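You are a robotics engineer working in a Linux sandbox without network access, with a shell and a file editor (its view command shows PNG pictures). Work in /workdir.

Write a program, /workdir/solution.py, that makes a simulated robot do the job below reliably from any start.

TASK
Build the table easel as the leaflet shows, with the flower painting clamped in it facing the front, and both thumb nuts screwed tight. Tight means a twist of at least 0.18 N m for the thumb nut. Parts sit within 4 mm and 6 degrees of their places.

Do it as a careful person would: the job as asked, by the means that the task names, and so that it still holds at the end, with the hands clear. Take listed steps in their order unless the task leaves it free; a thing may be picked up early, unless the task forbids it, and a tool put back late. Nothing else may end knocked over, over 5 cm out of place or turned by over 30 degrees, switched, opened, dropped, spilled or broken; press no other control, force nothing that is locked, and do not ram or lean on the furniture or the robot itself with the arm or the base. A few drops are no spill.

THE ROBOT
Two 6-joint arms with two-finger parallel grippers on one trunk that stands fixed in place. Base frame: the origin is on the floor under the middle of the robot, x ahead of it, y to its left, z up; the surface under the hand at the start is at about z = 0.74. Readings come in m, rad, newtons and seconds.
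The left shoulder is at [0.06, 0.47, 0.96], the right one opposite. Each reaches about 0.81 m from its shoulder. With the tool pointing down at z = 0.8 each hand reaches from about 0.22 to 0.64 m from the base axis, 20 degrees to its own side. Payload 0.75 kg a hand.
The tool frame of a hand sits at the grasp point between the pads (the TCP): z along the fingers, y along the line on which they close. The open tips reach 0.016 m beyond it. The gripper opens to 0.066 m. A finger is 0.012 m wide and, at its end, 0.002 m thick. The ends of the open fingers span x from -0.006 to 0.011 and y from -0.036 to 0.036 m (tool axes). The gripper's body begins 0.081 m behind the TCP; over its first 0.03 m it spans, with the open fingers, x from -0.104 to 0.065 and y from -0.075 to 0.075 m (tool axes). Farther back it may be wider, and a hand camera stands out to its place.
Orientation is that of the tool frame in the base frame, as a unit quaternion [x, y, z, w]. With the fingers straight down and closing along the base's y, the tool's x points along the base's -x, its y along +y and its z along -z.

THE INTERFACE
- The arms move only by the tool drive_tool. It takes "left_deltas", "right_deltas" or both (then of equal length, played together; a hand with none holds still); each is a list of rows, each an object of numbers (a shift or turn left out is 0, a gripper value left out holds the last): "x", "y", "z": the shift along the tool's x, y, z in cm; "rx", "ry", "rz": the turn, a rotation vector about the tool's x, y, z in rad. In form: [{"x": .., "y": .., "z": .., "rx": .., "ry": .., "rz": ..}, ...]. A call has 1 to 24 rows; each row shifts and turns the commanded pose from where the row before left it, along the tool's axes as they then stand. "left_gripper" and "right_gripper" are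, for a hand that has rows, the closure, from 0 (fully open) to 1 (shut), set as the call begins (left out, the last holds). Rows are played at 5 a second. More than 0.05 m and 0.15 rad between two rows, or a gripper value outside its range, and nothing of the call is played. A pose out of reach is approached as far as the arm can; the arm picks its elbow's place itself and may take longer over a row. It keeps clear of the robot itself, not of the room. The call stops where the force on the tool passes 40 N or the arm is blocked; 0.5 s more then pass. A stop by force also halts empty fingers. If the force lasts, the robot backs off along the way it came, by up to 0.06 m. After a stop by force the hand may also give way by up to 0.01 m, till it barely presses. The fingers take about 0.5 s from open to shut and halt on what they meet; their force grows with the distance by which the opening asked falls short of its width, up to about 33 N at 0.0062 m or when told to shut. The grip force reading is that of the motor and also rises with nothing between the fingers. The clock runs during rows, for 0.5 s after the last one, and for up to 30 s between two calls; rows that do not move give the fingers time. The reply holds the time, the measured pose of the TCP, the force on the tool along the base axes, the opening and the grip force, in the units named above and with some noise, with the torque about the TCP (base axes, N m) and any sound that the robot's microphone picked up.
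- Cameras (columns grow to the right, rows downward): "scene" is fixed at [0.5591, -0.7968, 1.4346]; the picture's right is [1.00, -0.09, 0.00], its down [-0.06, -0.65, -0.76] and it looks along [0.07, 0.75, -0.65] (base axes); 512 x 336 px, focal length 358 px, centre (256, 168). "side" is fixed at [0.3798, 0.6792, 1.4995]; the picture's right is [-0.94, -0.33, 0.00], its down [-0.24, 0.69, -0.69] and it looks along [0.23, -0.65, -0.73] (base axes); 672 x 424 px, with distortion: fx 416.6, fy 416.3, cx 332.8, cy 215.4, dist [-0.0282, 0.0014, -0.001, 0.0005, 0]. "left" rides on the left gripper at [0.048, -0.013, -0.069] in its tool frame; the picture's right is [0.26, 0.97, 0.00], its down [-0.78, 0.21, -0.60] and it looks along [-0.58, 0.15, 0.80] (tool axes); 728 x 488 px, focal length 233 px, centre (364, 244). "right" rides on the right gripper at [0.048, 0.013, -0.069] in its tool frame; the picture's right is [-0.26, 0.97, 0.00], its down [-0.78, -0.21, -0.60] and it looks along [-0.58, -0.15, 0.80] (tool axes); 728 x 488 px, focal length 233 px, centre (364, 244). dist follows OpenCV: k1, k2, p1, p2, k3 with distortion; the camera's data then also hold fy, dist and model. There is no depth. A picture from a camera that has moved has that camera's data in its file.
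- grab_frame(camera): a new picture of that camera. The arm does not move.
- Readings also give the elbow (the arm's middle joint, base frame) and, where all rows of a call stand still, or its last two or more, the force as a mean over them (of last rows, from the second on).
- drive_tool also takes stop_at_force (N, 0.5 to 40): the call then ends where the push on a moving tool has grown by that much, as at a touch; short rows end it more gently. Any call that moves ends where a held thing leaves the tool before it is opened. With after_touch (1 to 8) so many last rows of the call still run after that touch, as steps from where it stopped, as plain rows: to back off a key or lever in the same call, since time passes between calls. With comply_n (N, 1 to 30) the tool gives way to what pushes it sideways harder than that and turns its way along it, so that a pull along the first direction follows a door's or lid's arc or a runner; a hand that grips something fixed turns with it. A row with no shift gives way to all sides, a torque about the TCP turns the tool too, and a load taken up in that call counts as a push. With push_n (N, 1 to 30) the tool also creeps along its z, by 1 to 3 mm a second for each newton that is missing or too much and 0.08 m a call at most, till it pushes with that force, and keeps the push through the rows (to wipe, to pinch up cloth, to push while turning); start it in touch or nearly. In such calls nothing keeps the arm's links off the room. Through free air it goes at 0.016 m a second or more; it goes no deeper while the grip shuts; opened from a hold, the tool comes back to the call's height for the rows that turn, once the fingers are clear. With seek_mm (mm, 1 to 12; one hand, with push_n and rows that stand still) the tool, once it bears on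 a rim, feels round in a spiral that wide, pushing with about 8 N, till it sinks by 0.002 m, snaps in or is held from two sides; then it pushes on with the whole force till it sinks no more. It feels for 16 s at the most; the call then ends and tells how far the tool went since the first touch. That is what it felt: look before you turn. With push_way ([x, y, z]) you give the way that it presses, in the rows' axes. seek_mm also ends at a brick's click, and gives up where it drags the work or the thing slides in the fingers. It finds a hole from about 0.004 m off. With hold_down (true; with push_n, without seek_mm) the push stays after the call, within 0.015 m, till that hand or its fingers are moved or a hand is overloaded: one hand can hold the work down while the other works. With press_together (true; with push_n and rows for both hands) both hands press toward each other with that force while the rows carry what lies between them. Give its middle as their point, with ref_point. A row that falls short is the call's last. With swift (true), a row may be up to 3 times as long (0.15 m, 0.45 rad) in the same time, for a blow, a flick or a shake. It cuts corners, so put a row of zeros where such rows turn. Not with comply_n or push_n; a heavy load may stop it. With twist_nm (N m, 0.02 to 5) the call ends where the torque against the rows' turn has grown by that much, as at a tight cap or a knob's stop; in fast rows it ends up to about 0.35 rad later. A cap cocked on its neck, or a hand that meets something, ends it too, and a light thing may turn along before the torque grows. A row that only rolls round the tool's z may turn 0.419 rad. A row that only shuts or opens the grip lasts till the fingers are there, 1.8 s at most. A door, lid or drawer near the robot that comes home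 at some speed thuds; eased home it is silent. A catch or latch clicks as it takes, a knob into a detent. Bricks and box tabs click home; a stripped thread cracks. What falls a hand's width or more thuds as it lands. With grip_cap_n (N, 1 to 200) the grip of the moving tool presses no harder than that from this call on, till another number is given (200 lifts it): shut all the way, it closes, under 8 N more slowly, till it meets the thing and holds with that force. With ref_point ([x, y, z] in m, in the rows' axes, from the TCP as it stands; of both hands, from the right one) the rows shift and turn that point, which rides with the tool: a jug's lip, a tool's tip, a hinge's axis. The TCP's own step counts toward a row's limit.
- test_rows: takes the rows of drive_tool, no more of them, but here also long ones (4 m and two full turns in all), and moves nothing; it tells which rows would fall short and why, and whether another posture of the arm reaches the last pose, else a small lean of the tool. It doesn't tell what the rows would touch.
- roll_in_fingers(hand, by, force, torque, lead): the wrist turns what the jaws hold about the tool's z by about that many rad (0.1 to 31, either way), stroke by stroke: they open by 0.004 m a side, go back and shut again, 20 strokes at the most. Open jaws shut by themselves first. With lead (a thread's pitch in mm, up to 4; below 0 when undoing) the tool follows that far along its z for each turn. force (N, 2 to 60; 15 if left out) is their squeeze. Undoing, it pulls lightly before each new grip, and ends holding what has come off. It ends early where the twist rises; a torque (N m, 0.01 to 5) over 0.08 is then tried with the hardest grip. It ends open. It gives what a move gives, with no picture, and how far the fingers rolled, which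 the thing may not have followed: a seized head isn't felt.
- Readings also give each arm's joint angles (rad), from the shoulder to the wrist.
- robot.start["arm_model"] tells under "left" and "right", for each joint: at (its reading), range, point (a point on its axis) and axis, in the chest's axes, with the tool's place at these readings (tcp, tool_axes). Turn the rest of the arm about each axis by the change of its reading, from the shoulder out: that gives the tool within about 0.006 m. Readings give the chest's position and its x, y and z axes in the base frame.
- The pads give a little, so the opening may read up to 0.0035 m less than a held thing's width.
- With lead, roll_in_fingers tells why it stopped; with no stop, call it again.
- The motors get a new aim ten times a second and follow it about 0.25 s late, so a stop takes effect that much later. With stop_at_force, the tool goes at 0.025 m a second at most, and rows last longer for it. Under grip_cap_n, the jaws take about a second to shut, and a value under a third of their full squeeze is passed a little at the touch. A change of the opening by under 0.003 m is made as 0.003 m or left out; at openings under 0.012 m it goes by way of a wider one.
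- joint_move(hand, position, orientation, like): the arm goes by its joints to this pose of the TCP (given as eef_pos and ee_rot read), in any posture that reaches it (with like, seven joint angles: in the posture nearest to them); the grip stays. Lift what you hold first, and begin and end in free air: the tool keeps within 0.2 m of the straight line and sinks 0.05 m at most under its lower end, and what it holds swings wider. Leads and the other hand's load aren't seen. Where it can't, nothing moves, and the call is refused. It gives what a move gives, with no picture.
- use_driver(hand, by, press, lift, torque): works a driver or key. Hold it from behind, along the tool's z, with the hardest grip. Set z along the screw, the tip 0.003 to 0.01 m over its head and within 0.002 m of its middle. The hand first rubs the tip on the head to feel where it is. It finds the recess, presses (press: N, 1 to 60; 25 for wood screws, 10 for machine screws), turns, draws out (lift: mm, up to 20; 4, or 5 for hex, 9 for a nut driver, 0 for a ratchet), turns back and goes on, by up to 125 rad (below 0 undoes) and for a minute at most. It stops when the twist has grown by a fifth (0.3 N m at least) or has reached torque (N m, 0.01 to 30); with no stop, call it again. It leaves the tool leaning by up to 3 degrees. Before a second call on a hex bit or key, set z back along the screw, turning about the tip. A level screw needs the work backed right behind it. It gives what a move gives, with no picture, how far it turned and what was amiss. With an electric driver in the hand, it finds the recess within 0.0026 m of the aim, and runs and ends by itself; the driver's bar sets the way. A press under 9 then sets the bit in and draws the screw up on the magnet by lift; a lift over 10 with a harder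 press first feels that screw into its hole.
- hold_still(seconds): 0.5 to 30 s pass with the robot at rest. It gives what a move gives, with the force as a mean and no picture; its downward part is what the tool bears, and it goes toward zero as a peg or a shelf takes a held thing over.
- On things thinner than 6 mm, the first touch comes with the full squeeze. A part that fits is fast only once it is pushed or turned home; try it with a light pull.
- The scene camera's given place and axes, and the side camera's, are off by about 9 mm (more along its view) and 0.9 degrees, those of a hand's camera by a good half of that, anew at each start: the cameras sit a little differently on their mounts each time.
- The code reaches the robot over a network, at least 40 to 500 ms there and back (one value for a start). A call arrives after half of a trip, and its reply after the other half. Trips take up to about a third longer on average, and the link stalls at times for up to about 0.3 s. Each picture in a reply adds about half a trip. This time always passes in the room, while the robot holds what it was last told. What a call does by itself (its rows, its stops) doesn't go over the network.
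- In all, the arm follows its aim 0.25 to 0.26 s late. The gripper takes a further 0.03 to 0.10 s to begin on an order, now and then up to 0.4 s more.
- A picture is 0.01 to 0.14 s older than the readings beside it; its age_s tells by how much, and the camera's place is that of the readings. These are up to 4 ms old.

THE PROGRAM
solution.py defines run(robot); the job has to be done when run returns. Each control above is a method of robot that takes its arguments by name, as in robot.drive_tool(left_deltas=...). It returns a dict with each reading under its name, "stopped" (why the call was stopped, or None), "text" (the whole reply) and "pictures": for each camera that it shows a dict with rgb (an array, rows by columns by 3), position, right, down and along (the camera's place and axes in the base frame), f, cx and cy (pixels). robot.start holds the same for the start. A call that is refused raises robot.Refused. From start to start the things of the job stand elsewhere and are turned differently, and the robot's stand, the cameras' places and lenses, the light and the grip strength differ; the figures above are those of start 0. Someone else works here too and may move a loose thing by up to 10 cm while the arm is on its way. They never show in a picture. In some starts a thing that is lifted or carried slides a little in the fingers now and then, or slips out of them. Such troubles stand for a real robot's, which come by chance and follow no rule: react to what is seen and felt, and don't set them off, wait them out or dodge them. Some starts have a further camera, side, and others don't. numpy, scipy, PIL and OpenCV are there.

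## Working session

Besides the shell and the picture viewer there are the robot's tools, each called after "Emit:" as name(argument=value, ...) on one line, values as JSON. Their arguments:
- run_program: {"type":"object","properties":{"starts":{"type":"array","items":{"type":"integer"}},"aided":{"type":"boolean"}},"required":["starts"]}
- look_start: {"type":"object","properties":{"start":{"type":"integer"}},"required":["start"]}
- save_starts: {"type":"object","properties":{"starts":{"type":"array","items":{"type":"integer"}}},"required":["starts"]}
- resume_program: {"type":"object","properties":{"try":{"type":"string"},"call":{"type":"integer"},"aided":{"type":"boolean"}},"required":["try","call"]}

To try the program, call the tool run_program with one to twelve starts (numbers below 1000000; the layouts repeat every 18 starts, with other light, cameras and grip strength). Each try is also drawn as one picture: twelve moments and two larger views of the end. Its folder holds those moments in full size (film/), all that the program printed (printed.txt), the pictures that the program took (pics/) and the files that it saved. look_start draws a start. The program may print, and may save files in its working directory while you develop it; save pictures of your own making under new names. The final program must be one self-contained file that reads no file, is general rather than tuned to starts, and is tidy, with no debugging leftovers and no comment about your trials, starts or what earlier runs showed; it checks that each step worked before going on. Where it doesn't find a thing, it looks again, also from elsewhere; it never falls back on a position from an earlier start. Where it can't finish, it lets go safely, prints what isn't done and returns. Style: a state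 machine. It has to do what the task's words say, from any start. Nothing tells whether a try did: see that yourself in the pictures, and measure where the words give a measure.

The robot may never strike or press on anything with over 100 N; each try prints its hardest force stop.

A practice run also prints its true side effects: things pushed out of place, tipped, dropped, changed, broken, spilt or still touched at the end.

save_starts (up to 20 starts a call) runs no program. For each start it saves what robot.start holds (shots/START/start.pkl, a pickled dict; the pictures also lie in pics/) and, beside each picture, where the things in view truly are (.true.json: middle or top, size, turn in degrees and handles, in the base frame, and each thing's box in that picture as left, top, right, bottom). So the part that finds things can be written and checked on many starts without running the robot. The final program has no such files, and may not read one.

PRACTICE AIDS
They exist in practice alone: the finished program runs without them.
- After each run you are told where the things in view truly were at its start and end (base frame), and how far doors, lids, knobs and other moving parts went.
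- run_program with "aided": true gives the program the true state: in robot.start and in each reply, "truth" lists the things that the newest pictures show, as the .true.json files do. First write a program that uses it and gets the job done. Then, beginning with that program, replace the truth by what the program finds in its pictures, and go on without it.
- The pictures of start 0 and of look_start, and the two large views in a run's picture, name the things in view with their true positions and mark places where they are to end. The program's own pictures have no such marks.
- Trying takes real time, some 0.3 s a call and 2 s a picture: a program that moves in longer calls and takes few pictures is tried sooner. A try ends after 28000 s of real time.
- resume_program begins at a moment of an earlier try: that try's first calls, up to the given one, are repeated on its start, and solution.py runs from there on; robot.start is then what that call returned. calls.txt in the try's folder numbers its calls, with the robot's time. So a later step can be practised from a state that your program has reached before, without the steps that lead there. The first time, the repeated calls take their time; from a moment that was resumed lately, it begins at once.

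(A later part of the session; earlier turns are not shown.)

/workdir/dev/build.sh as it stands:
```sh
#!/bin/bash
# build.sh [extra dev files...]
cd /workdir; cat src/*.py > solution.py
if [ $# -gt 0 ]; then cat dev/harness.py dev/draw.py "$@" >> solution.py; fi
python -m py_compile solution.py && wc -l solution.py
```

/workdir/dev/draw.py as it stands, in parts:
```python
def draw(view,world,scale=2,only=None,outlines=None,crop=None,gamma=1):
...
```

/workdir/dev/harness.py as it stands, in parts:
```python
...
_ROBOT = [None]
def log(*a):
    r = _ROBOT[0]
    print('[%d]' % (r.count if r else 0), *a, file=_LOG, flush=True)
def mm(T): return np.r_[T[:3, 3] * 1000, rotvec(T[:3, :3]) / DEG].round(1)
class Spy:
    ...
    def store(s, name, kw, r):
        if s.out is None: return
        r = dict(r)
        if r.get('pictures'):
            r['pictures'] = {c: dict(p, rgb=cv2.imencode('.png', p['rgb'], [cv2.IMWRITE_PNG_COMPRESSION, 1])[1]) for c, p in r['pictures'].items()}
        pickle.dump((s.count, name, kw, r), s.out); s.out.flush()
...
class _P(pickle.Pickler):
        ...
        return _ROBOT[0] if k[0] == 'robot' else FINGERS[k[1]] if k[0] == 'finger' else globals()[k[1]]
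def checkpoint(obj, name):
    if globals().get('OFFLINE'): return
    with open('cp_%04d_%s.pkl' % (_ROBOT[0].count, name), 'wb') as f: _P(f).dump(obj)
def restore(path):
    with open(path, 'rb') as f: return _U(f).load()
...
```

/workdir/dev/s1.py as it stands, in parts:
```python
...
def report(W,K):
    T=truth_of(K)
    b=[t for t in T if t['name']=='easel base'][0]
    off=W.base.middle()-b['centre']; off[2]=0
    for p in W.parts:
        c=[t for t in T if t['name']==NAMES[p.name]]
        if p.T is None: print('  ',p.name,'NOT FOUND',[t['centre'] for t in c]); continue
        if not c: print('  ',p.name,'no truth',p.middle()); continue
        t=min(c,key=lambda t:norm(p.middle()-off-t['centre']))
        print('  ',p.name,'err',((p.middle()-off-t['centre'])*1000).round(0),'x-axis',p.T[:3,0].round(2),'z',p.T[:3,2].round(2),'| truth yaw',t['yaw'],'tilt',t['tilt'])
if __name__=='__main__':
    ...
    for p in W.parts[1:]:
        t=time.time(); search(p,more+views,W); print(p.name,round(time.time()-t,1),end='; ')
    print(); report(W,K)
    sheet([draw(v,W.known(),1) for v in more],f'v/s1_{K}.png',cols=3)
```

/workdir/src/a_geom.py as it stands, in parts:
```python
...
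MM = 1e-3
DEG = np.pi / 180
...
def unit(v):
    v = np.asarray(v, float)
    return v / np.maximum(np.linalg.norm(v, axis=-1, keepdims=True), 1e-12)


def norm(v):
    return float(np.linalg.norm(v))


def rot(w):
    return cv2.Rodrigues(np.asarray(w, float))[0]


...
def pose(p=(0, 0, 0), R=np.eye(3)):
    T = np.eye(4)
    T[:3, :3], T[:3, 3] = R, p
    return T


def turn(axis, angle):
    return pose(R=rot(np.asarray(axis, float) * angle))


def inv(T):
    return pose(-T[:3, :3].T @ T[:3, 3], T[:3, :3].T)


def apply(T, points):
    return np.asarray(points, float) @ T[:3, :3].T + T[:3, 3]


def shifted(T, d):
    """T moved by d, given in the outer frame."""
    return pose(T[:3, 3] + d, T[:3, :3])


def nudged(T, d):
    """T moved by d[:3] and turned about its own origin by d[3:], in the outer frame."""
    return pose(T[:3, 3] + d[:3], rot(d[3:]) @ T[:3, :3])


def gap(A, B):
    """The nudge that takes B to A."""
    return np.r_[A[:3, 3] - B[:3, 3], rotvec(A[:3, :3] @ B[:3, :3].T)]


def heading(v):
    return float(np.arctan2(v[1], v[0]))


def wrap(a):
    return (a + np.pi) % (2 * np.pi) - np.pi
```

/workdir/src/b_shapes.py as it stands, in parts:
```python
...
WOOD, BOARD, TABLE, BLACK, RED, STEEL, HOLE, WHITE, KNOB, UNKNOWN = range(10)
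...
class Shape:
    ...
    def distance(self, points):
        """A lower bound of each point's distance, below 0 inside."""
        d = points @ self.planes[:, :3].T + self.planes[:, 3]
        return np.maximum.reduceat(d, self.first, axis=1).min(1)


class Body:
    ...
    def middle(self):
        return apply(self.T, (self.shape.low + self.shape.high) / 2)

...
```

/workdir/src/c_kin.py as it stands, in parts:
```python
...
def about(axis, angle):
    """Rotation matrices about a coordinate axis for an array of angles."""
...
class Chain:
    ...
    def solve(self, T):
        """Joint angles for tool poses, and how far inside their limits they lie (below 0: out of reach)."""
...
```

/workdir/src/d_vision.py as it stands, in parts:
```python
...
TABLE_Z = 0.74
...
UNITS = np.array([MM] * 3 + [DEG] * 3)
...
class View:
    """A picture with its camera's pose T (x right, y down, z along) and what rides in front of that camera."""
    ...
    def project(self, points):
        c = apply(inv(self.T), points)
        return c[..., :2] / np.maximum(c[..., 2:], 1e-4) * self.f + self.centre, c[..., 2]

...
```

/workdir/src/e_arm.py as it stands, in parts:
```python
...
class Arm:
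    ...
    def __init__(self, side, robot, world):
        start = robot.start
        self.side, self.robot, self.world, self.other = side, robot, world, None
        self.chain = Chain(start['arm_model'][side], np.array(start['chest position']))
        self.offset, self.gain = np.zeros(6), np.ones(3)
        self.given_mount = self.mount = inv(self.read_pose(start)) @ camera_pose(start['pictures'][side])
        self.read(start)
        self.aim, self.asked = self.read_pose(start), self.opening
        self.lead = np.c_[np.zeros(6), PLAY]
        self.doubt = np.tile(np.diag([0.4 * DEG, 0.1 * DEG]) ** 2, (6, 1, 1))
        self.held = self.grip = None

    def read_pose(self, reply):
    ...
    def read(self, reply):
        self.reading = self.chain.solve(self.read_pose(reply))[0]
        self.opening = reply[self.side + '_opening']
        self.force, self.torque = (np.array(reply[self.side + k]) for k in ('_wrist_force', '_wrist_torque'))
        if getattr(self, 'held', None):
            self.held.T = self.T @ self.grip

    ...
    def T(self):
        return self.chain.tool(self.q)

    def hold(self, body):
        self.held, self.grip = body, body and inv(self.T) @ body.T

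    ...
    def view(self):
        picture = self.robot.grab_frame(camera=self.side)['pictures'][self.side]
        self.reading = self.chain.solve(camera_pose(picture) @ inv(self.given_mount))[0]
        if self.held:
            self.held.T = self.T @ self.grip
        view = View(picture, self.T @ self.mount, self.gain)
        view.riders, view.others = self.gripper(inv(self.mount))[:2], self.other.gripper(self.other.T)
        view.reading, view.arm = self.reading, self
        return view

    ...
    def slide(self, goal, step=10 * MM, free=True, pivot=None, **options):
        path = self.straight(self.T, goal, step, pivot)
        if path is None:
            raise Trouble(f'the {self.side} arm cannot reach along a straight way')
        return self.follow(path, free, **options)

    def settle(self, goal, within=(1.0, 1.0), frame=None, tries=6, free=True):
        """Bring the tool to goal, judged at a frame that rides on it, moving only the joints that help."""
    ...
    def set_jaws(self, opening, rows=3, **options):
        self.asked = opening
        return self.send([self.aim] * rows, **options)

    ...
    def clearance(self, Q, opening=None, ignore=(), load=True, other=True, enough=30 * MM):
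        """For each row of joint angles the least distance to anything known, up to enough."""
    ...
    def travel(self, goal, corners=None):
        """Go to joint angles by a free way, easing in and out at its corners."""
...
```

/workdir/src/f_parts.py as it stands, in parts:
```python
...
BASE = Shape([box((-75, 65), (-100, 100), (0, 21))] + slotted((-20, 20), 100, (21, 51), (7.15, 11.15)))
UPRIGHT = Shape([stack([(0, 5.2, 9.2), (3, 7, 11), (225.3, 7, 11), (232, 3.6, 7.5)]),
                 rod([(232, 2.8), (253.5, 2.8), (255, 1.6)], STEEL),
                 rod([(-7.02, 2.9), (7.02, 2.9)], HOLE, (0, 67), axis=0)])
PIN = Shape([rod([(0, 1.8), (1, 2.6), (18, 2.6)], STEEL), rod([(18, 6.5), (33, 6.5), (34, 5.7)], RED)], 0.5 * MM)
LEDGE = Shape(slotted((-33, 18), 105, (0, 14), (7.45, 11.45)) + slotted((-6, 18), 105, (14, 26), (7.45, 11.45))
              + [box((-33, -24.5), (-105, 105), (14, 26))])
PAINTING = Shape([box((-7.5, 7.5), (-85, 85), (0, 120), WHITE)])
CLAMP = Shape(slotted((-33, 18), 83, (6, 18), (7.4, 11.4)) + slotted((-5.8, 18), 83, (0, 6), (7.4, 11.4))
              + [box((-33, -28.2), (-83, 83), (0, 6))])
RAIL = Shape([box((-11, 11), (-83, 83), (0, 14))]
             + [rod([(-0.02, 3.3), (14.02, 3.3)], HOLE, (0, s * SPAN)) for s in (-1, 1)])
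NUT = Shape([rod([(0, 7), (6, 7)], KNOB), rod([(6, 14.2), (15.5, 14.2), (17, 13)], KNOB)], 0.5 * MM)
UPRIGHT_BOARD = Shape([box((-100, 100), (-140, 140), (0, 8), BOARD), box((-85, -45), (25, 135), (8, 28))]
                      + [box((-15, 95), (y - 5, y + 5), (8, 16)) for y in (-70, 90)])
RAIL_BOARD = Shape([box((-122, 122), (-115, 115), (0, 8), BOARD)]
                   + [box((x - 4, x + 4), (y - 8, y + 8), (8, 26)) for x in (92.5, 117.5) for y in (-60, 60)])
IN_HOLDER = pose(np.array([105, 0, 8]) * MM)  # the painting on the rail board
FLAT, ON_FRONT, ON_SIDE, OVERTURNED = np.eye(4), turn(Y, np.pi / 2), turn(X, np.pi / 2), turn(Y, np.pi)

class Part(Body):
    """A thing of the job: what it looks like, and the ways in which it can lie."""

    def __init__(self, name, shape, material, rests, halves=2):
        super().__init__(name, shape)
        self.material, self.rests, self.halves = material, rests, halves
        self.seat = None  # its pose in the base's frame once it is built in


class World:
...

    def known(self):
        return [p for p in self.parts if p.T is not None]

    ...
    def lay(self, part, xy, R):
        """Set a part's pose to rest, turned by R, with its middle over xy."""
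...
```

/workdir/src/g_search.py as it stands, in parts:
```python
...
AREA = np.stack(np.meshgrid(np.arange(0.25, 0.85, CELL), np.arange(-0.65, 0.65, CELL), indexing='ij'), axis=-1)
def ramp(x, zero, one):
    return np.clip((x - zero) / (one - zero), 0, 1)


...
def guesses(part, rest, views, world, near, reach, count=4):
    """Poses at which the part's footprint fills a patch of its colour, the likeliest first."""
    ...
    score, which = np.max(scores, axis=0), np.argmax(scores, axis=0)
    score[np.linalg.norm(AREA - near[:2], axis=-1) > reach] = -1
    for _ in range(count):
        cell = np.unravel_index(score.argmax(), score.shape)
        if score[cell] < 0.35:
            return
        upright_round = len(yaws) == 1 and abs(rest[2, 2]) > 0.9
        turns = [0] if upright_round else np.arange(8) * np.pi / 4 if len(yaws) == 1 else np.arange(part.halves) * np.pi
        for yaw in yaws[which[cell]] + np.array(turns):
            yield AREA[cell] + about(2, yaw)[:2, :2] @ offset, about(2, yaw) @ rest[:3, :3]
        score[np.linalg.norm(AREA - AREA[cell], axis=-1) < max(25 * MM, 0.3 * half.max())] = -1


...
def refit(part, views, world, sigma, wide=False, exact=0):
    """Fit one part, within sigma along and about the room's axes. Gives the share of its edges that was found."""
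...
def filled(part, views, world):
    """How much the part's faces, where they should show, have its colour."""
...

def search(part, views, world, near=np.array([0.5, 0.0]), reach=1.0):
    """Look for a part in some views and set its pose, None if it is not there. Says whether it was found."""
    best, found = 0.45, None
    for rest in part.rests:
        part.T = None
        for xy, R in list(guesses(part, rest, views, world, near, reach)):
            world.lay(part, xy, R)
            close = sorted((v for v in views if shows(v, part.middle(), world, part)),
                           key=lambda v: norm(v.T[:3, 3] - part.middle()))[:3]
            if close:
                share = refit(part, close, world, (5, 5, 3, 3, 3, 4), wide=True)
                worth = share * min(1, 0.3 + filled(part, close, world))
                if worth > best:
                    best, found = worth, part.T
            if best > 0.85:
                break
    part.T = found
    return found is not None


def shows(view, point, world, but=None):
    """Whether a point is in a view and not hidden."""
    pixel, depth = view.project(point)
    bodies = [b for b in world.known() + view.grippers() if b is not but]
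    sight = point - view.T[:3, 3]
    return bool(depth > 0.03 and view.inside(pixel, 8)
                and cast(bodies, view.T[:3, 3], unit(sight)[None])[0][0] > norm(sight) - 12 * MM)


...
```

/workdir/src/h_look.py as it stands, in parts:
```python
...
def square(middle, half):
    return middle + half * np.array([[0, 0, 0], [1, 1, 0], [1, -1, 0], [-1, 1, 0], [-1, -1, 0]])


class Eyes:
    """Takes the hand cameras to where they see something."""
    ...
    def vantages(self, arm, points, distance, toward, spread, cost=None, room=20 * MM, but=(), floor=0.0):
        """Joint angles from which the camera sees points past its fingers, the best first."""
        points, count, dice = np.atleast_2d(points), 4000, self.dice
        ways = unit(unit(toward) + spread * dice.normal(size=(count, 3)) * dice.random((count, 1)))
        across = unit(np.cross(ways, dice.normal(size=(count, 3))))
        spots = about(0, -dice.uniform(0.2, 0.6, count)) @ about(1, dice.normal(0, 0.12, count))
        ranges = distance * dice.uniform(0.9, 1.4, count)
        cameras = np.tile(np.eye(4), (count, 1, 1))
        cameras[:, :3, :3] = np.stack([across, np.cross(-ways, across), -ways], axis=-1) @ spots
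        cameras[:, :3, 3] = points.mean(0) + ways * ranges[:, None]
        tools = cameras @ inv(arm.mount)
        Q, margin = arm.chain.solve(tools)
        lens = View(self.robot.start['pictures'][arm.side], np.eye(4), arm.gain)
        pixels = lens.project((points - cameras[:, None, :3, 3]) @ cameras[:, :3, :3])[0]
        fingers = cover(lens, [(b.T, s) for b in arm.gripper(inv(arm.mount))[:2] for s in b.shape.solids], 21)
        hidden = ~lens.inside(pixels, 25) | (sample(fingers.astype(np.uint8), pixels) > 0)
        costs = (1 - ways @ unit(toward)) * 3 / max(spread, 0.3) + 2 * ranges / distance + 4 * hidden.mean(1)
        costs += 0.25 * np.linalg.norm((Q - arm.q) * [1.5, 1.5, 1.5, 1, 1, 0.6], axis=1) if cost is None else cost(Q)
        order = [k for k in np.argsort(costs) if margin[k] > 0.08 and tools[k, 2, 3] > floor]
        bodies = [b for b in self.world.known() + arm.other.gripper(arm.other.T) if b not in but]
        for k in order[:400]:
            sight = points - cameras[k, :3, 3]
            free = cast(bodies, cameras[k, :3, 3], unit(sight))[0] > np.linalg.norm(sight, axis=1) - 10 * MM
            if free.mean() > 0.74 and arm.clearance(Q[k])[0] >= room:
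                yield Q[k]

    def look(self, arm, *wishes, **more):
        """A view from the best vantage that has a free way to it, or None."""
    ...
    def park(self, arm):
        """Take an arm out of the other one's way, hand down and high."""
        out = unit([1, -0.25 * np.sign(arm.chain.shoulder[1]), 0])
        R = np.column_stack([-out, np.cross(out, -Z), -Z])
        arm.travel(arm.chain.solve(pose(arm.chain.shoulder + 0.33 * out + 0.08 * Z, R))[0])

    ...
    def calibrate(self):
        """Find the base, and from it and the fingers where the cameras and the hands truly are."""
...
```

```bash
cd /workdir && python - <<'EOF'
import re
s=open('src/g_search.py').read()
old=s[s.index("        for yaw in yaws[which[cell]] + np.array(turns):"):s.index("        score[np.linalg.norm(AREA - AREA[cell]")]
new='''        yield [(AREA[cell] + about(2, yaw)[:2, :2] @ offset, about(2, yaw) @ rest[:3, :3])
               for yaw in yaws[which[cell]] + np.array(turns)]
'''
s=s.replace(old,new)
old=s[s.index("def search("):s.index("def shows(")]
new='''def judge(part, views, world, sigma=(5, 5, 3, 3, 3, 4)):
    """Fit a part that is about in place in the nearest views. Gives from 0 to 1 how well it then matches them."""
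    close = sorted((v for v in views if shows(v, part.middle(), world, part)),
                   key=lambda v: norm(v.T[:3, 3] - part.middle()))[:3]
    if not close:
        return 0.0
    share = refit(part, close, world, sigma, wide=True)
    return share * min(1, 0.3 + filled(part, close, world))


def search(part, views, world, near=np.array([0.5, 0.0]), reach=1.0):
    """Look for a part in some views and set its pose, None if it is not there. Says whether it was found."""
    best, found = 0.45, None
    for rest in part.rests:
        part.T = None
        for variants in list(guesses(part, rest, views, world, near, reach)):
            if best > 0.85:
                break
            for xy, R in variants:
                world.lay(part, xy, R)
                worth = judge(part, views, world)
                if worth > best:
                    best, found = worth, part.T
    part.T, part.worth = found, best
    return found is not None


'''
s=s.replace(old,new)
open('src/g_search.py','w').write(s)
s=open('dev/s1.py').read()
s=s.replace("search(p,more+views,W); print(p.name,round(time.time()-t,1),end='; ')","""search(p,more+views,W)
        if p is W.painting and W.boards[1].T is not None:
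            p.T=W.boards[1].T@IN_HOLDER; p.worth=judge(p,more+views,W)""")
s=s.replace("""print('  ',p.name,'err',((p.middle()-off-t['centre'])*1000).round(0),'x-axis',p.T[:3,0].round(2),'z',p.T[:3,2].round(2),'| truth yaw',t['yaw'],'tilt',t['tilt'])""",
"""e=(p.middle()-off-t['centre'])*1000; yaw=wrap(heading(p.T[:3,0])-(t['yaw']+90)*DEG)/DEG if p.name in('ledge','clamp','painting') else 0
        print('  ' if norm(e)<6 and abs(yaw)<3 else '!!',p.name,'%.2f'%getattr(p,'worth',1),*([] if norm(e)<6 and abs(yaw)<3 else [e.round(),round(yaw),p.T[:3,2].round(2),t['tilt']]),end=';')""")
s=s.replace("print(); report(W,K)","report(W,K); print()")
open('dev/s1.py','w').write(s)
EOF
(OMP_NUM_THREADS=1 python dev/s1.py 0 2 4 6 8 > v/o1.txt &  OMP_NUM_THREADS=1 python dev/s1.py 9 11 13 14 16 > v/o2.txt; wait); cat v/o1.txt v/o2.txt
```

```text
start 0 6
   base 1.00;   upright board 0.72;   rail board no truth [0.57 0.29 0.75]
   painting 0.96;   ledge 0.99;   clamp 0.99;   upright 0.98;   upright 0.99;   head rail 0.99;   stop pin 0.91;   stop pin 0.71;   thumb nut 0.69;   thumb nut 0.61;
start 2 6
   base 1.00;   upright board 0.73;   rail board 0.73;   painting 0.99;   ledge 0.97;   clamp 0.99;   upright 0.96;   upright 0.99;   head rail 0.99;   stop pin 0.90;   stop pin 0.76;   thumb nut 0.76;   thumb nut 0.90;
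start 4 6
   base 1.00;   upright board 0.74;   rail board 0.67;   painting 0.78;   ledge 0.89;   clamp 0.96;   upright 0.96;   upright 0.98;   head rail 0.99;   stop pin 0.84;   stop pin 0.79;   thumb nut 0.66;   thumb nut 0.82;
start 6 6
   base 1.00;   upright board 0.74;   rail board NOT FOUND [[0.558, 0.313, 0.754]]
   painting NOT FOUND [[0.661, 0.3, 0.808]]
   ledge 0.71;   clamp NOT FOUND [[0.547, 0.314, 0.757]]
   upright 0.97;   upright 0.99;   head rail 0.46;   stop pin 0.79;!! stop pin 0.64 [250. -28. -18.] 0 [-0.04  1.    0.01] 6;   thumb nut 0.80;   thumb nut 0.73;
start 8 6
   base 1.00;   upright board 0.73;!! rail board 0.45 [ 5. -7. -2.] 0 [-0.01 -0.01  1.  ] 0;!! painting 0.06 [ -96. -105.   -6.] -86 [ 0.02 -0.01  1.  ] 0;   ledge 0.79;   clamp 0.97;   upright 0.96;   upright 0.98;   head rail 0.98;   stop pin 0.85;!! stop pin 0.55 [62. 41. -9.] 0 [-0.04 -1.   -0.  ] 0;   thumb nut 0.83;!! thumb nut 0.76 [-4.  6.  7.] 0 [-0.01 -0.04  1.  ] 0;
start 9 6
   base 1.00;   upright board 0.84;   rail board 0.61;   painting 0.99;   ledge 0.92;   clamp 0.97;   upright 0.98;   upright 0.98;   head rail 0.99;   stop pin 0.86;   stop pin 0.92;   thumb nut 0.77;   thumb nut 0.72;
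start 11 6
   base 1.00;   upright board 0.70;   rail board 0.71;   painting 0.94;   ledge 0.98;   clamp 0.98;   upright 0.98;   upright 0.99;   head rail 0.98;   stop pin 0.72;!! stop pin 0.61 [366. -57. -14.] 0 [0.05 1.   0.03] 0;   thumb nut 0.67;   thumb nut 0.63;
start 13 6
   base 1.00;   upright board 0.70;   rail board 0.68;   painting 0.97;   ledge 0.97;   clamp 0.97;   upright 0.95;   upright 0.98;   head rail 0.98;   stop pin 0.76;!! stop pin 0.53 [ 174. -185.    2.] 0 [0.01 0.02 1.  ] 90;   thumb nut 0.77;   thumb nut 0.73;
start 14 6
   base 1.00;   upright board 0.79;   rail board no truth [0.58 0.27 0.75]
   painting 0.99;   ledge 0.94;   clamp 0.98;   upright 0.97;   upright 0.98;   head rail 0.98;   stop pin 0.91;   stop pin 0.87;   thumb nut 0.77;   thumb nut 0.75;
start 16 6
   base 1.00;   upright board 0.81;   rail board 0.63;   painting 0.97;   ledge 0.94;   clamp 0.94;   upright 0.97;   upright 0.99;   head rail 0.99;   stop pin 0.92;   stop pin 0.89;   thumb nut 0.85;   thumb nut NOT FOUND [[0.482, -0.352, 0.756], [0.508, -0.473, 0.756]]
```

```bash
cd /workdir && python - <<'EOF'
import cv2,numpy as np
a=cv2.imread('v/s1_6.png');b=cv2.imread('v/s1_8.png')
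cv2.imwrite('v/a.png',cv2.resize(np.vstack([a,b]),None,fx=0.8,fy=0.8,interpolation=cv2.INTER_AREA))
EOF
```

```text
(no output)
```

View /workdir/v/a.png

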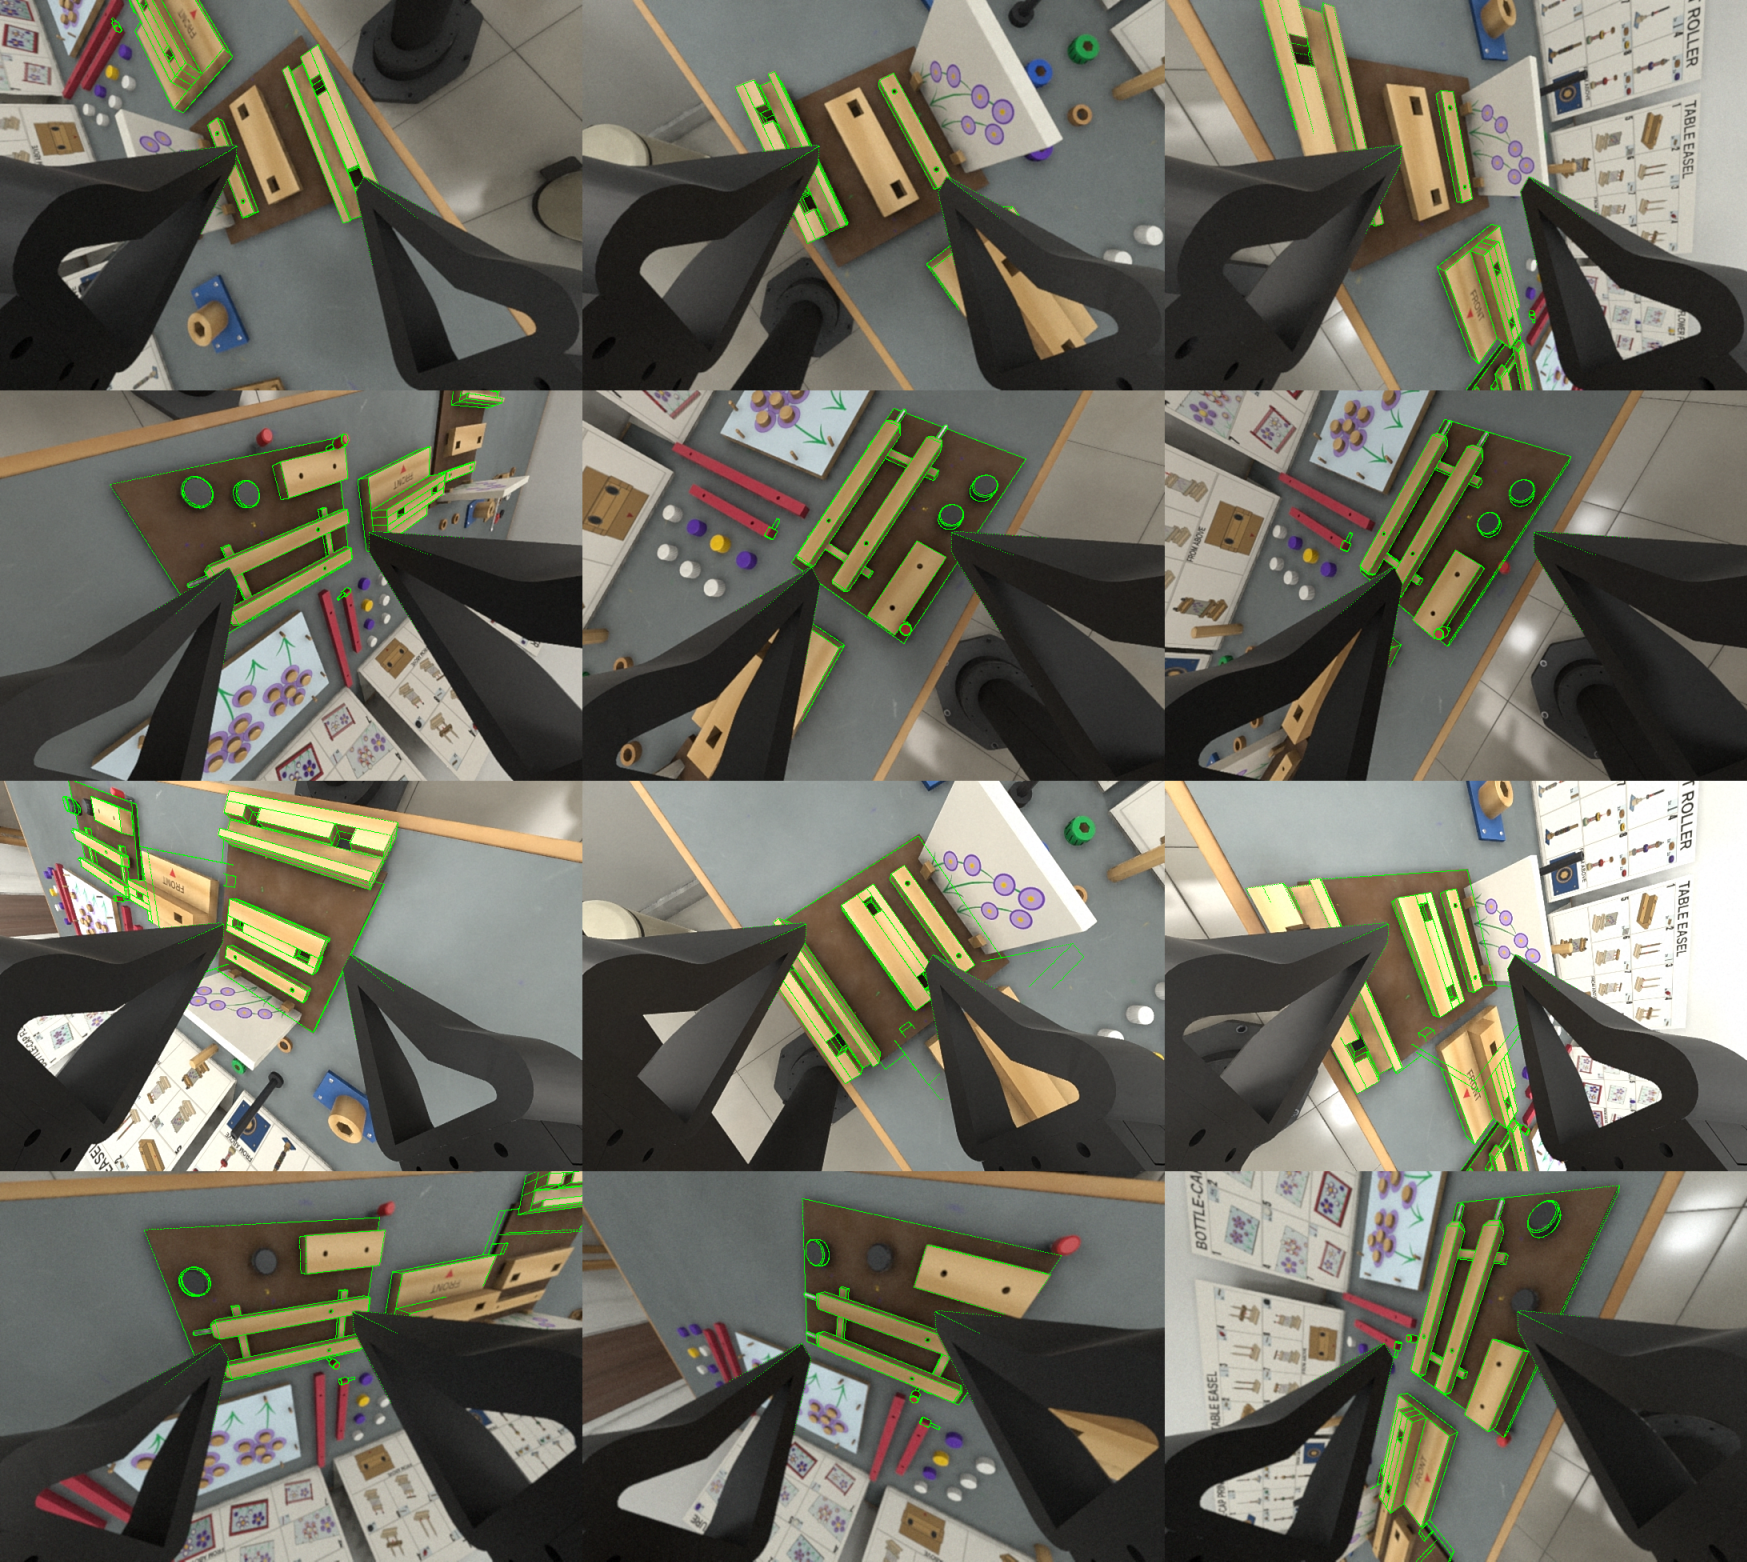

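```bash
cd /workdir && python - <<'EOF'
s=open('dev/harness.py').read()
old=s[s.index("def checkpoint("):s.index("def restore(")]
new='''def _key(r):
    import hashlib
    v = [r['time_s'], *r['left_eef_pos'], *r['right_eef_pos']] if 'left_eef_pos' in r else [p['position'] for p in r['pictures'].values()]
    return hashlib.md5(np.round(np.array(v, float), 4).tobytes()).hexdigest()[:8]
def checkpoint(obj, name):
    if globals().get('OFFLINE'): return
    with open('cp_%04d_%s_%s.pkl' % (_ROBOT[0].count, name, _ROBOT[0].key), 'wb') as f: _P(f).dump(obj)
def resumed(robot):
    """(spy, state or None)"""
    import glob
    fresh = robot.start.get('time_s') == 0
    found = [] if fresh else sorted(glob.glob('/workdir/runs/*/cp_*_%s.pkl' % _key(robot.start)), key=os.path.getmtime)
    assert fresh or found, 'no checkpoint for this moment'
    if fresh: return Spy(robot), None
    first = [f for f in found if os.path.dirname(f) == os.path.dirname(found[0])][-1]
    spy = Spy(robot, int(os.path.basename(first)[3:7])); log('resumed', first)
    return spy, restore(first)
def snap(name, views, world, scale=1, cols=2, at=None, half=100, **kw):
    ims = []
    for v in views:
        crop = None
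        if at is not None:
            c = np.clip(v.project(at)[0], half, v.size - half); crop = (c[0] - half, c[1] - half, c[0] + half, c[1] + half)
        ims.append(draw(v, world.known(), scale, crop=crop, **kw))
    h = min(i.shape[0] for i in ims)
    cv2.imwrite('%04d_%s.jpg' % (_ROBOT[0].count, name), np.hstack([i[:h] for i in ims]))
'''
s=s.replace(old,new)
s=s.replace("        if s.out is None: return\n","        s.key = _key(r)\n        if s.out is None: return\n")
open('dev/harness.py','w').write(s)
s=open('src/h_look.py').read()
s=s.replace("lens = View(self.robot.start['pictures'][arm.side], np.eye(4), arm.gain)\n        ","lens = arm.lens\n        ")
open('src/h_look.py','w').write(s)
s=open('src/e_arm.py').read()
s=s.replace("        self.read(start)\n","        self.lens = View(start['pictures'][side], np.eye(4), self.gain)\n        self.held = self.grip = None\n        self.read(start)\n",1)
s=s.replace("(6, 1, 1))\n        self.held = self.grip = None\n","(6, 1, 1))\n")
s=s.replace("if getattr(self, 'held', None):","if self.held:")
open('src/e_arm.py','w').write(s)
EOF
cat > src/i_plan.py <<'EOF'


# ---------------------------------------------------------------- planning grasps

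PADS = np.array([3.65, 0, 10]) * MM  # where the finger tips bear, in the tool's frame


def grasps(part):
    """Tool poses in a part's frame, each with its width and how poor a hold it gives."""
    out = []
    for point, closing, width, cost in part.grips:
        for y in (closing, -closing):
            for angle in np.arange(0, 360, 7.5) * DEG:
                z = rot(y * angle) @ np.roll(closing, 1)
                R = np.column_stack([np.cross(y, z), y, z])
                out.append((pose(np.array(point) * MM - R @ PADS, R), width * MM, cost))
    return out


def line(T, shift, step=12 * MM):
    """Poses from T to T moved by shift."""
    count = int(norm(shift) / step) + 2
    return np.array([shifted(T, shift * k) for k in np.linspace(0, 1, count)])


def ease(arm, Q, margin):
    """The cost of postures: near the joints' limits and stretched out the arm is clumsy."""
    return np.where(margin > 0.02, 6 * ramp(margin, 0.3, 0.0) ** 2 + 0.3 * ramp(Q[..., 4], 0.7, 0.2), np.inf)


def way_out(arm, T, opening, ignore=(), length=35 * MM):
    """The shift that takes the open hand off T with the most room, and that room."""
    best = -np.inf, None
    back = -T[:3, 2]
    for way in (back, unit(back + Z), Z):
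        Q, margin = arm.chain.solve(line(T, way * length, 7 * MM))
        if margin.min() > 0:
            room = arm.clearance(Q, opening, ignore, load=False, other=False, enough=10 * MM)
            worth = room.min() + 0.05 * room[-1] - 0.2 * MM * (1 - way @ back)
            if worth > best[0]:
                best = worth, way * length
    return best[1], best[0]
EOF
cat > dev/x1.py <<'EOF'
def run(robot):
    robot,E=resumed(robot)
    E=Eyes(robot); views=E.calibrate(); W=E.world; more=[]
    for arm in E.arms:
        s=np.sign(arm.chain.shoulder[1]);p=E.world.base.T[:3,3]+[-0.04,0.28*s,0]
        for tw in ([-0.35,0.45*s,1],[-0.35,-0.35*s,1],[-0.7,0,1]):
            more.append(E.look(arm,square(p,0.13),0.3,tw,0.2,floor=TABLE_Z+0.17))
        E.park(arm)
    more=[m for m in more if m]
    for p in W.parts[1:]:
        search(p,more+views,W)
        if p is W.painting: p.T=W.boards[1].T@IN_HOLDER; judge(p,more+views,W)
        log(p.name,p.T is not None and mm(p.T))
    checkpoint(E,'survey')
EOF
dev/build.sh dev/x1.py
```

```text
1252 solution.py
```

Emit:
run_program(starts=[0])

```text
start 0: the program ran to its end; ended at 196 s after 60 calls; force stops 0; side effects: none; picture: runs/012_start0/film.png
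truly, at the start (base frame, m): easel upright middle [0.557, -0.282, 0.763], turned -180.0 degrees; stop pin middle [0.454, -0.152, 0.765], turned 72.0 degrees; easel upright middle [0.621, -0.281, 0.763], turned -180.0 degrees; stop pin middle [0.51, -0.133, 0.757], turned 164.0 degrees; easel ledge middle [0.478, 0.291, 0.761], turned -93.0 degrees; flower painting middle [0.674, 0.28, 0.808], turned -93.0 degrees; canvas clamp middle [0.559, 0.286, 0.757], turned -93.0 degrees; head rail middle [0.625, 0.283, 0.755], turned -93.0 degrees; thumb nut middle [0.487, -0.307, 0.756], turned 90.0 degrees; thumb nut middle [0.507, -0.417, 0.756], turned 84.0 degrees; upright board middle [0.549, -0.281, 0.754], turned -90.0 degrees; easel base middle [0.594, -0.005, 0.765], turned -90.0 degrees
truly, at the end (base frame, m): easel upright middle [0.557, -0.282, 0.763], turned -180.0 degrees; stop pin middle [0.454, -0.152, 0.765], turned 72.0 degrees; easel upright middle [0.621, -0.281, 0.763], turned -180.0 degrees; stop pin middle [0.51, -0.133, 0.757], turned 164.0 degrees; easel ledge middle [0.478, 0.291, 0.761], turned -93.0 degrees; flower painting middle [0.674, 0.28, 0.808], turned -93.0 degrees; canvas clamp middle [0.559, 0.286, 0.757], turned -93.0 degrees; head rail middle [0.625, 0.283, 0.755], turned -93.0 degrees; thumb nut middle [0.487, -0.307, 0.756], turned 90.0 degrees; thumb nut middle [0.507, -0.417, 0.756], turned 84.0 degrees; upright board middle [0.549, -0.281, 0.754], turned -90.0 degrees; rail board middle [0.57, 0.286, 0.754], turned -93.0 degrees
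```

```bash
cd /workdir && python - <<'EOF'
s=open('src/f_parts.py').read()
old=s[s.index("class Part(Body):"):s.index("    def known(self):")]
new='''def spins(count):
    return [turn(Z, 2 * np.pi * k / count) for k in range(count)]


def grips(points, closing, width, cost=lambda point: 0):
    return [(point, closing, width, cost(point)) for point in points]


class Part(Body):
    """A thing of the job: what it looks like, how it can lie, where it can be held and which turns leave it alike."""

    def __init__(self, name, shape, material, rests, grips=(), alike=spins(1)):
        super().__init__(name, shape)
        self.material, self.rests, self.grips, self.alike = material, rests, grips, np.array(alike)
        self.halves = 1 if shape is RAIL else 2
        self.built = False


class World:
    def __init__(self):
        self.base = Part('base', BASE, WOOD, [FLAT], grips([(0, y, 38) for y in (-84, -35, 0, 35, 84)], X, 40))
        self.boards = [Part('upright board', UPRIGHT_BOARD, BOARD, [FLAT]),
                       Part('rail board', RAIL_BOARD, BOARD, [FLAT])]
        along = [(0, 0, z) for z in (110, 130, 150, 170)]
        holds = grips(along, Y, 22, lambda p: abs(p[2] - 120) / 50) + grips(along, X, 14, lambda p: abs(p[2] - 120) / 50)
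        self.uprights = [Part('upright', UPRIGHT, WOOD, [ON_FRONT, ON_SIDE], holds, spins(2)) for _ in range(2)]
        holds = grips([(0, 0, 27)], Y, 13)
        self.pins = [Part('stop pin', PIN, RED, [FLAT, ON_FRONT], holds, spins(36)) for _ in range(2)]
        holds = grips([(-7.5, y, 14) for y in (-92, -84, 0, 84, 92)], X, 51, lambda p: abs(p[1]) / 50)
        self.ledge = Part('ledge', LEDGE, WOOD, [FLAT], holds)
        holds = grips([(0, y, z) for y, z in ((0, 105), (25, 105), (-25, 105), (78, 105), (-78, 105))], X, 15,
                      lambda p: abs(p[1]) / 50)
        self.painting = Part('painting', PAINTING, WHITE, [FLAT], holds)
        holds = grips([(-7.5, y, 11) for y in range(-75, 76, 15)], X, 51, lambda p: abs(p[1]) / 50)
        self.clamp = Part('clamp', CLAMP, WOOD, [FLAT], holds)
        holds = grips([(0, y, 9) for y in range(-75, 76, 15)], X, 22, lambda p: abs(p[1]) / 80)
        self.rail = Part('head rail', RAIL, WOOD, [FLAT], holds, spins(2))
        holds = grips([(0, 0, 11)], Y, 28.4)
        self.nuts = [Part('thumb nut', NUT, KNOB, [FLAT], holds, spins(36)) for _ in range(2)]
        self.parts = [self.base, *self.boards, self.painting, self.ledge, self.clamp, *self.uprights, self.rail,
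                      *self.pins, *self.nuts]

    def easel(self):
        return [self.base] + [p for p in self.parts if p.built]

'''
s=s.replace(old,new)
open('src/f_parts.py','w').write(s)
EOF
cat >> dev/harness.py <<'EOF'
def refresh(E):
    """new static part data into a restored world"""
    for p, n in zip(E.world.parts, World().parts):
        for k, v in n.__dict__.items():
            if k in ('grips', 'alike', 'rests', 'shape', 'material') or k not in p.__dict__: setattr(p, k, v)
EOF
cat > dev/x2.py <<'EOF'
def base_path(base, goal, n=8):
    d=gap(goal,base.T); return [nudged(base.T,d*k/n) for k in range(n+1)]
def base_goal(W, edge):
    base=W.base; opts=[]
    others=[p for p in W.known() if p is not base]
    for x in edge+np.arange(0.075,0.2,0.01):
        for y in base.T[1,3]+np.arange(-0.05,0.051,0.01):
            for a in np.arange(0,28,3):
                opts.append((30*(x-edge)+8*abs(y-0.02)-a/15,pose([x,y,base.T[2,3]],about(2,a*DEG))))
    for c,T in sorted(opts,key=lambda o:o[0]):
        pts=np.vstack([apply(P,BASE.hull) for P in base_path(base,T)[2:]])
        if all(p.shape.distance(apply(inv(p.T),pts)).min()>10*MM for p in others): return T
def run(robot):
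    robot,E=resumed(robot); refresh(E); W=E.world; base=W.base
    goal=base_goal(W,base.middle()[0]-0.181); log('goal',mm(base.T),mm(goal))
    opts=[]
    for arm in E.arms:
        for g,w,c in grasps(base):
            Q,m=arm.chain.solve(np.array(base_path(base,goal))@g)
            cost=ease(arm,Q,m).max()-3*g[1,3]+abs(g[2,2]+0.7)
            if np.isfinite(cost): opts.append((cost,arm,g,w,Q))
    for cost,arm,g,w,Q in sorted(opts,key=lambda o:o[0]):
        out,room=way_out(arm,base.T@g,w+20*MM)
        if room>2*MM and arm.clearance(Q,w+10*MM,[base],other=False).min()>4*MM: break
    log('drag',arm.side,cost,mm(g),out,room,Q[0]/DEG,Q[-1]/DEG)
    arm.set_jaws(w+20*MM)
    arm.travel(arm.chain.solve(shifted(base.T@g,out))[0])
    v=arm.view(); log('share',refit(base,[v],W,(3,1),exact=1),mm(base.T)); snap('pre',[v],W)
    arm.slide(base.T@g,5*MM); log('err',gap(base.T@g,arm.T)/UNITS)
    for k in range(3):
        ok=arm.settle(base.T@g,tries=1); log('settle',ok,gap(base.T@g,arm.T)/UNITS)
    v=arm.view(); log('share',refit(base,[v],W,(3,1),exact=1),mm(base.T)); snap('at',[v],W)
    arm.set_jaws(0); log('opening',arm.opening,robot.last[arm.side+'_grip_force'],gap(base.T@g,arm.T)/UNITS)
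    v=arm.view(); log('share',refit(base,[v],W,(3,1),exact=1),mm(base.T)); snap('shut',[v],W)
    arm.hold(base)
    for k in range(8):
        d=gap(goal,base.T); d[2:5]=0
        if norm(d[:2])<6*MM and abs(d[5])<2*DEG: break
        f=min(1,0.035/norm(d[:2]))
        arm.slide(nudged(base.T,d*f)@arm.grip.__class__.view(inv(arm.grip)),4*MM,free=False,pivot=base.T[:3,3])
        v=arm.view(); sh=refit(base,[v],W,(3,2),wide=True,exact=1); arm.hold(base)
        log('drag',round(sh,2),mm(base.T),mm(inv(arm.grip)),arm.force)
    snap('dragged',[v],W)
    arm.hold(None); arm.set_jaws(w+20*MM)
    out,room=way_out(arm,arm.T,arm.opening); arm.slide(shifted(arm.T,out))
    v=E.look(arm,square(base.middle(),0.08),0.25,[-0.3,0.3*np.sign(arm.chain.shoulder[1]),1],0.3,but=[base]); log('share',refit(base,[v],W,(3,1),exact=1),mm(base.T)); snap('after',[v],W)
    E.park(arm)
    checkpoint(E,'dragged')
EOF
sed -i 's/@arm.grip.__class__.view(inv(arm.grip))/@inv(arm.grip)/' dev/x2.py; dev/build.sh dev/x2.py; ls runs/012_start0
```

```text
1312 solution.py
calls.txt
cp_0060_survey_ec17b0c6.pkl
film
film.png
log.txt
pics
printed.txt
replies.pkl
solution.py
```

Emit:
resume_program(try="012_start0", call=60)

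```text
start 0: the program crashed; ended at 196 s after 0 calls; force stops 0; side effects: none; picture: runs/013_start0/film.png
truly, at the start (base frame, m): easel upright middle [0.557, -0.282, 0.763], turned -180.0 degrees; stop pin middle [0.454, -0.152, 0.765], turned 72.0 degrees; easel upright middle [0.621, -0.281, 0.763], turned -180.0 degrees; stop pin middle [0.51, -0.133, 0.757], turned 164.0 degrees; easel ledge middle [0.478, 0.291, 0.761], turned -93.0 degrees; flower painting middle [0.674, 0.28, 0.808], turned -93.0 degrees; canvas clamp middle [0.559, 0.286, 0.757], turned -93.0 degrees; head rail middle [0.625, 0.283, 0.755], turned -93.0 degrees; thumb nut middle [0.487, -0.307, 0.756], turned 90.0 degrees; thumb nut middle [0.507, -0.417, 0.756], turned 84.0 degrees; upright board middle [0.549, -0.281, 0.754], turned -90.0 degrees; easel base middle [0.594, -0.005, 0.765], turned -90.0 degrees
truly, at the end (base frame, m): easel upright middle [0.557, -0.282, 0.763], turned -180.0 degrees; stop pin middle [0.454, -0.152, 0.765], turned 72.0 degrees; easel upright middle [0.621, -0.281, 0.763], turned -180.0 degrees; stop pin middle [0.51, -0.133, 0.757], turned 164.0 degrees; easel ledge middle [0.478, 0.291, 0.761], turned -93.0 degrees; flower painting middle [0.674, 0.28, 0.808], turned -93.0 degrees; canvas clamp middle [0.559, 0.286, 0.757], turned -93.0 degrees; head rail middle [0.625, 0.283, 0.755], turned -93.0 degrees; thumb nut middle [0.487, -0.307, 0.756], turned 90.0 degrees; thumb nut middle [0.507, -0.417, 0.756], turned 84.0 degrees; upright board middle [0.549, -0.281, 0.754], turned -90.0 degrees; rail board middle [0.57, 0.286, 0.754], turned -93.0 degrees
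Traceback (most recent call last):
  File "solution.py", line 1278, in run
    robot,E=resumed(robot); refresh(E); W=E.world; base=W.base
            ~~~~~~~^^^^^^^
  File "solution.py", line 1223, in resumed
    assert fresh or found, 'no checkpoint for this moment'
           ^^^^^^^^^^^^^^
AssertionError: no checkpoint for this moment
```

Emit:
resume_program(try="012_start0", call=60)

```text
start 0: the program ran to its end; ended at 196 s after 0 calls; force stops 0; side effects: none; picture: runs/014_start0/film.png
truly, at the start (base frame, m): easel upright middle [0.557, -0.282, 0.763], turned -180.0 degrees; stop pin middle [0.454, -0.152, 0.765], turned 72.0 degrees; easel upright middle [0.621, -0.281, 0.763], turned -180.0 degrees; stop pin middle [0.51, -0.133, 0.757], turned 164.0 degrees; easel ledge middle [0.478, 0.291, 0.761], turned -93.0 degrees; flower painting middle [0.674, 0.28, 0.808], turned -93.0 degrees; canvas clamp middle [0.559, 0.286, 0.757], turned -93.0 degrees; head rail middle [0.625, 0.283, 0.755], turned -93.0 degrees; thumb nut middle [0.487, -0.307, 0.756], turned 90.0 degrees; thumb nut middle [0.507, -0.417, 0.756], turned 84.0 degrees; upright board middle [0.549, -0.281, 0.754], turned -90.0 degrees; easel base middle [0.594, -0.005, 0.765], turned -90.0 degrees
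truly, at the end (base frame, m): easel upright middle [0.557, -0.282, 0.763], turned -180.0 degrees; stop pin middle [0.454, -0.152, 0.765], turned 72.0 degrees; easel upright middle [0.621, -0.281, 0.763], turned -180.0 degrees; stop pin middle [0.51, -0.133, 0.757], turned 164.0 degrees; easel ledge middle [0.478, 0.291, 0.761], turned -93.0 degrees; flower painting middle [0.674, 0.28, 0.808], turned -93.0 degrees; canvas clamp middle [0.559, 0.286, 0.757], turned -93.0 degrees; head rail middle [0.625, 0.283, 0.755], turned -93.0 degrees; thumb nut middle [0.487, -0.307, 0.756], turned 90.0 degrees; thumb nut middle [0.507, -0.417, 0.756], turned 84.0 degrees; upright board middle [0.549, -0.281, 0.754], turned -90.0 degrees; rail board middle [0.57, 0.286, 0.754], turned -93.0 degrees
['arm_model', 'chest axes', 'chest position', 'left_ee_rot', 'left_eef_pos', 'left_elbow', 'left_grip_force', 'left_joint angles', 'left_opening', 'left_wrist_force', 'left_wrist_torque', 'pictures', "right joints allow a turn about the tool's z of", 'right_ee_rot', 'right_eef_pos', 'right_elbow', 'right_grip_force', 'right_joint angles', 'right_opening', 'right_wrist_force', 'right_wrist_torque', 'stopped', 'text', 'time_s']
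{'time_s': 195.6, 'left_eef_pos': [0.3811, 0.3858, 1.0399], 'right_eef_pos': [0.3755, -0.3921, 1.0378], 'left_ee_rot': [0.128, 0.991, -0.023, 0.012]}
[]
```

```bash
cd /workdir && python - <<'EOF'
s=open('dev/harness.py').read()
old=s[s.index("def _key("):s.index("def snap(")]
new='''def _key(r):
    return 'left_eef_pos' in r and '_'.join('%d' % round(1e4 * v) for v in [r['time_s'] / 1000, *r['left_eef_pos'], *r['right_eef_pos']])
def checkpoint(obj, name):
    if globals().get('OFFLINE'): return
    if not _ROBOT[0].key: _ROBOT[0].hold_still(seconds=0.5)
    with open('cp_%04d_%s@%s.pkl' % (_ROBOT[0].count, name, _ROBOT[0].key), 'wb') as f: _P(f).dump(obj)
def resumed(robot):
    """(spy, state or None)"""
    import glob
    if robot.start.get('time_s') == 0: return Spy(robot), None
    vec = lambda k: np.array(k.split('_'), float) * [3, 1, 1, 1, 1, 1, 1]
    found = glob.glob('/workdir/runs/*/cp_*@*.pkl')
    d = {f: round(norm(vec(f.split('@')[1][:-4]) - vec(_key(robot.start)))) for f in found}
    f = min(found, key=lambda f: (d[f], os.path.dirname(f), -os.path.getmtime(f)))
    assert d[f] < 40, ('no checkpoint for this moment', f, d[f])
    spy = Spy(robot, int(os.path.basename(f)[3:7])); log('resumed', f, d[f])
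    return spy, restore(f)
'''
s=s.replace(old,new)
open('dev/harness.py','w').write(s)
EOF
mv runs/012_start0/cp_0060_survey_ec17b0c6.pkl "runs/012_start0/cp_0060_survey@1956_3813_3859_10397_3756_-3919_10378.pkl"; dev/build.sh dev/x2.py
```

```text
1312 solution.py
```

Emit:
resume_program(try="012_start0", call=60)

```text
start 0: the program crashed; ended at 196 s after 0 calls; force stops 0; side effects: none; picture: runs/015_start0/film.png
truly, at the start (base frame, m): easel upright middle [0.557, -0.282, 0.763], turned -180.0 degrees; stop pin middle [0.454, -0.152, 0.765], turned 72.0 degrees; easel upright middle [0.621, -0.281, 0.763], turned -180.0 degrees; stop pin middle [0.51, -0.133, 0.757], turned 164.0 degrees; easel ledge middle [0.478, 0.291, 0.761], turned -93.0 degrees; flower painting middle [0.674, 0.28, 0.808], turned -93.0 degrees; canvas clamp middle [0.559, 0.286, 0.757], turned -93.0 degrees; head rail middle [0.625, 0.283, 0.755], turned -93.0 degrees; thumb nut middle [0.487, -0.307, 0.756], turned 90.0 degrees; thumb nut middle [0.507, -0.417, 0.756], turned 84.0 degrees; upright board middle [0.549, -0.281, 0.754], turned -90.0 degrees; easel base middle [0.594, -0.005, 0.765], turned -90.0 degrees
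truly, at the end (base frame, m): easel upright middle [0.557, -0.282, 0.763], turned -180.0 degrees; stop pin middle [0.454, -0.152, 0.765], turned 72.0 degrees; easel upright middle [0.621, -0.281, 0.763], turned -180.0 degrees; stop pin middle [0.51, -0.133, 0.757], turned 164.0 degrees; easel ledge middle [0.478, 0.291, 0.761], turned -93.0 degrees; flower painting middle [0.674, 0.28, 0.808], turned -93.0 degrees; canvas clamp middle [0.559, 0.286, 0.757], turned -93.0 degrees; head rail middle [0.625, 0.283, 0.755], turned -93.0 degrees; thumb nut middle [0.487, -0.307, 0.756], turned 90.0 degrees; thumb nut middle [0.507, -0.417, 0.756], turned 84.0 degrees; upright board middle [0.549, -0.281, 0.754], turned -90.0 degrees; rail board middle [0.57, 0.286, 0.754], turned -93.0 degrees
Traceback (most recent call last):
  File "solution.py", line 1289, in run
    log('drag',arm.side,cost,mm(g),out,room,Q[0]/DEG,Q[-1]/DEG)
                                   ^^^
UnboundLocalError: cannot access local variable 'out' where it is not associated with a value
```

```bash
cd /workdir && d=$(ls -d runs/* | tail -1); cat $d/log.txt; ls $d; tail -2 $d/calls.txt
```

```text
[60] resumed /workdir/runs/012_start0/cp_0060_survey@1956_3813_3859_10397_3756_-3919_10378.pkl 4
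[60] goal [596.1  -0.6 740.    0.    0.    0.5] [485.1  19.4 740.    0.    0.   27. ]
calls.txt
film
film.png
log.txt
printed.txt
replies.pkl
solution.py
59 189.9 s grab_frame
60 195.6 s drive_tool
```

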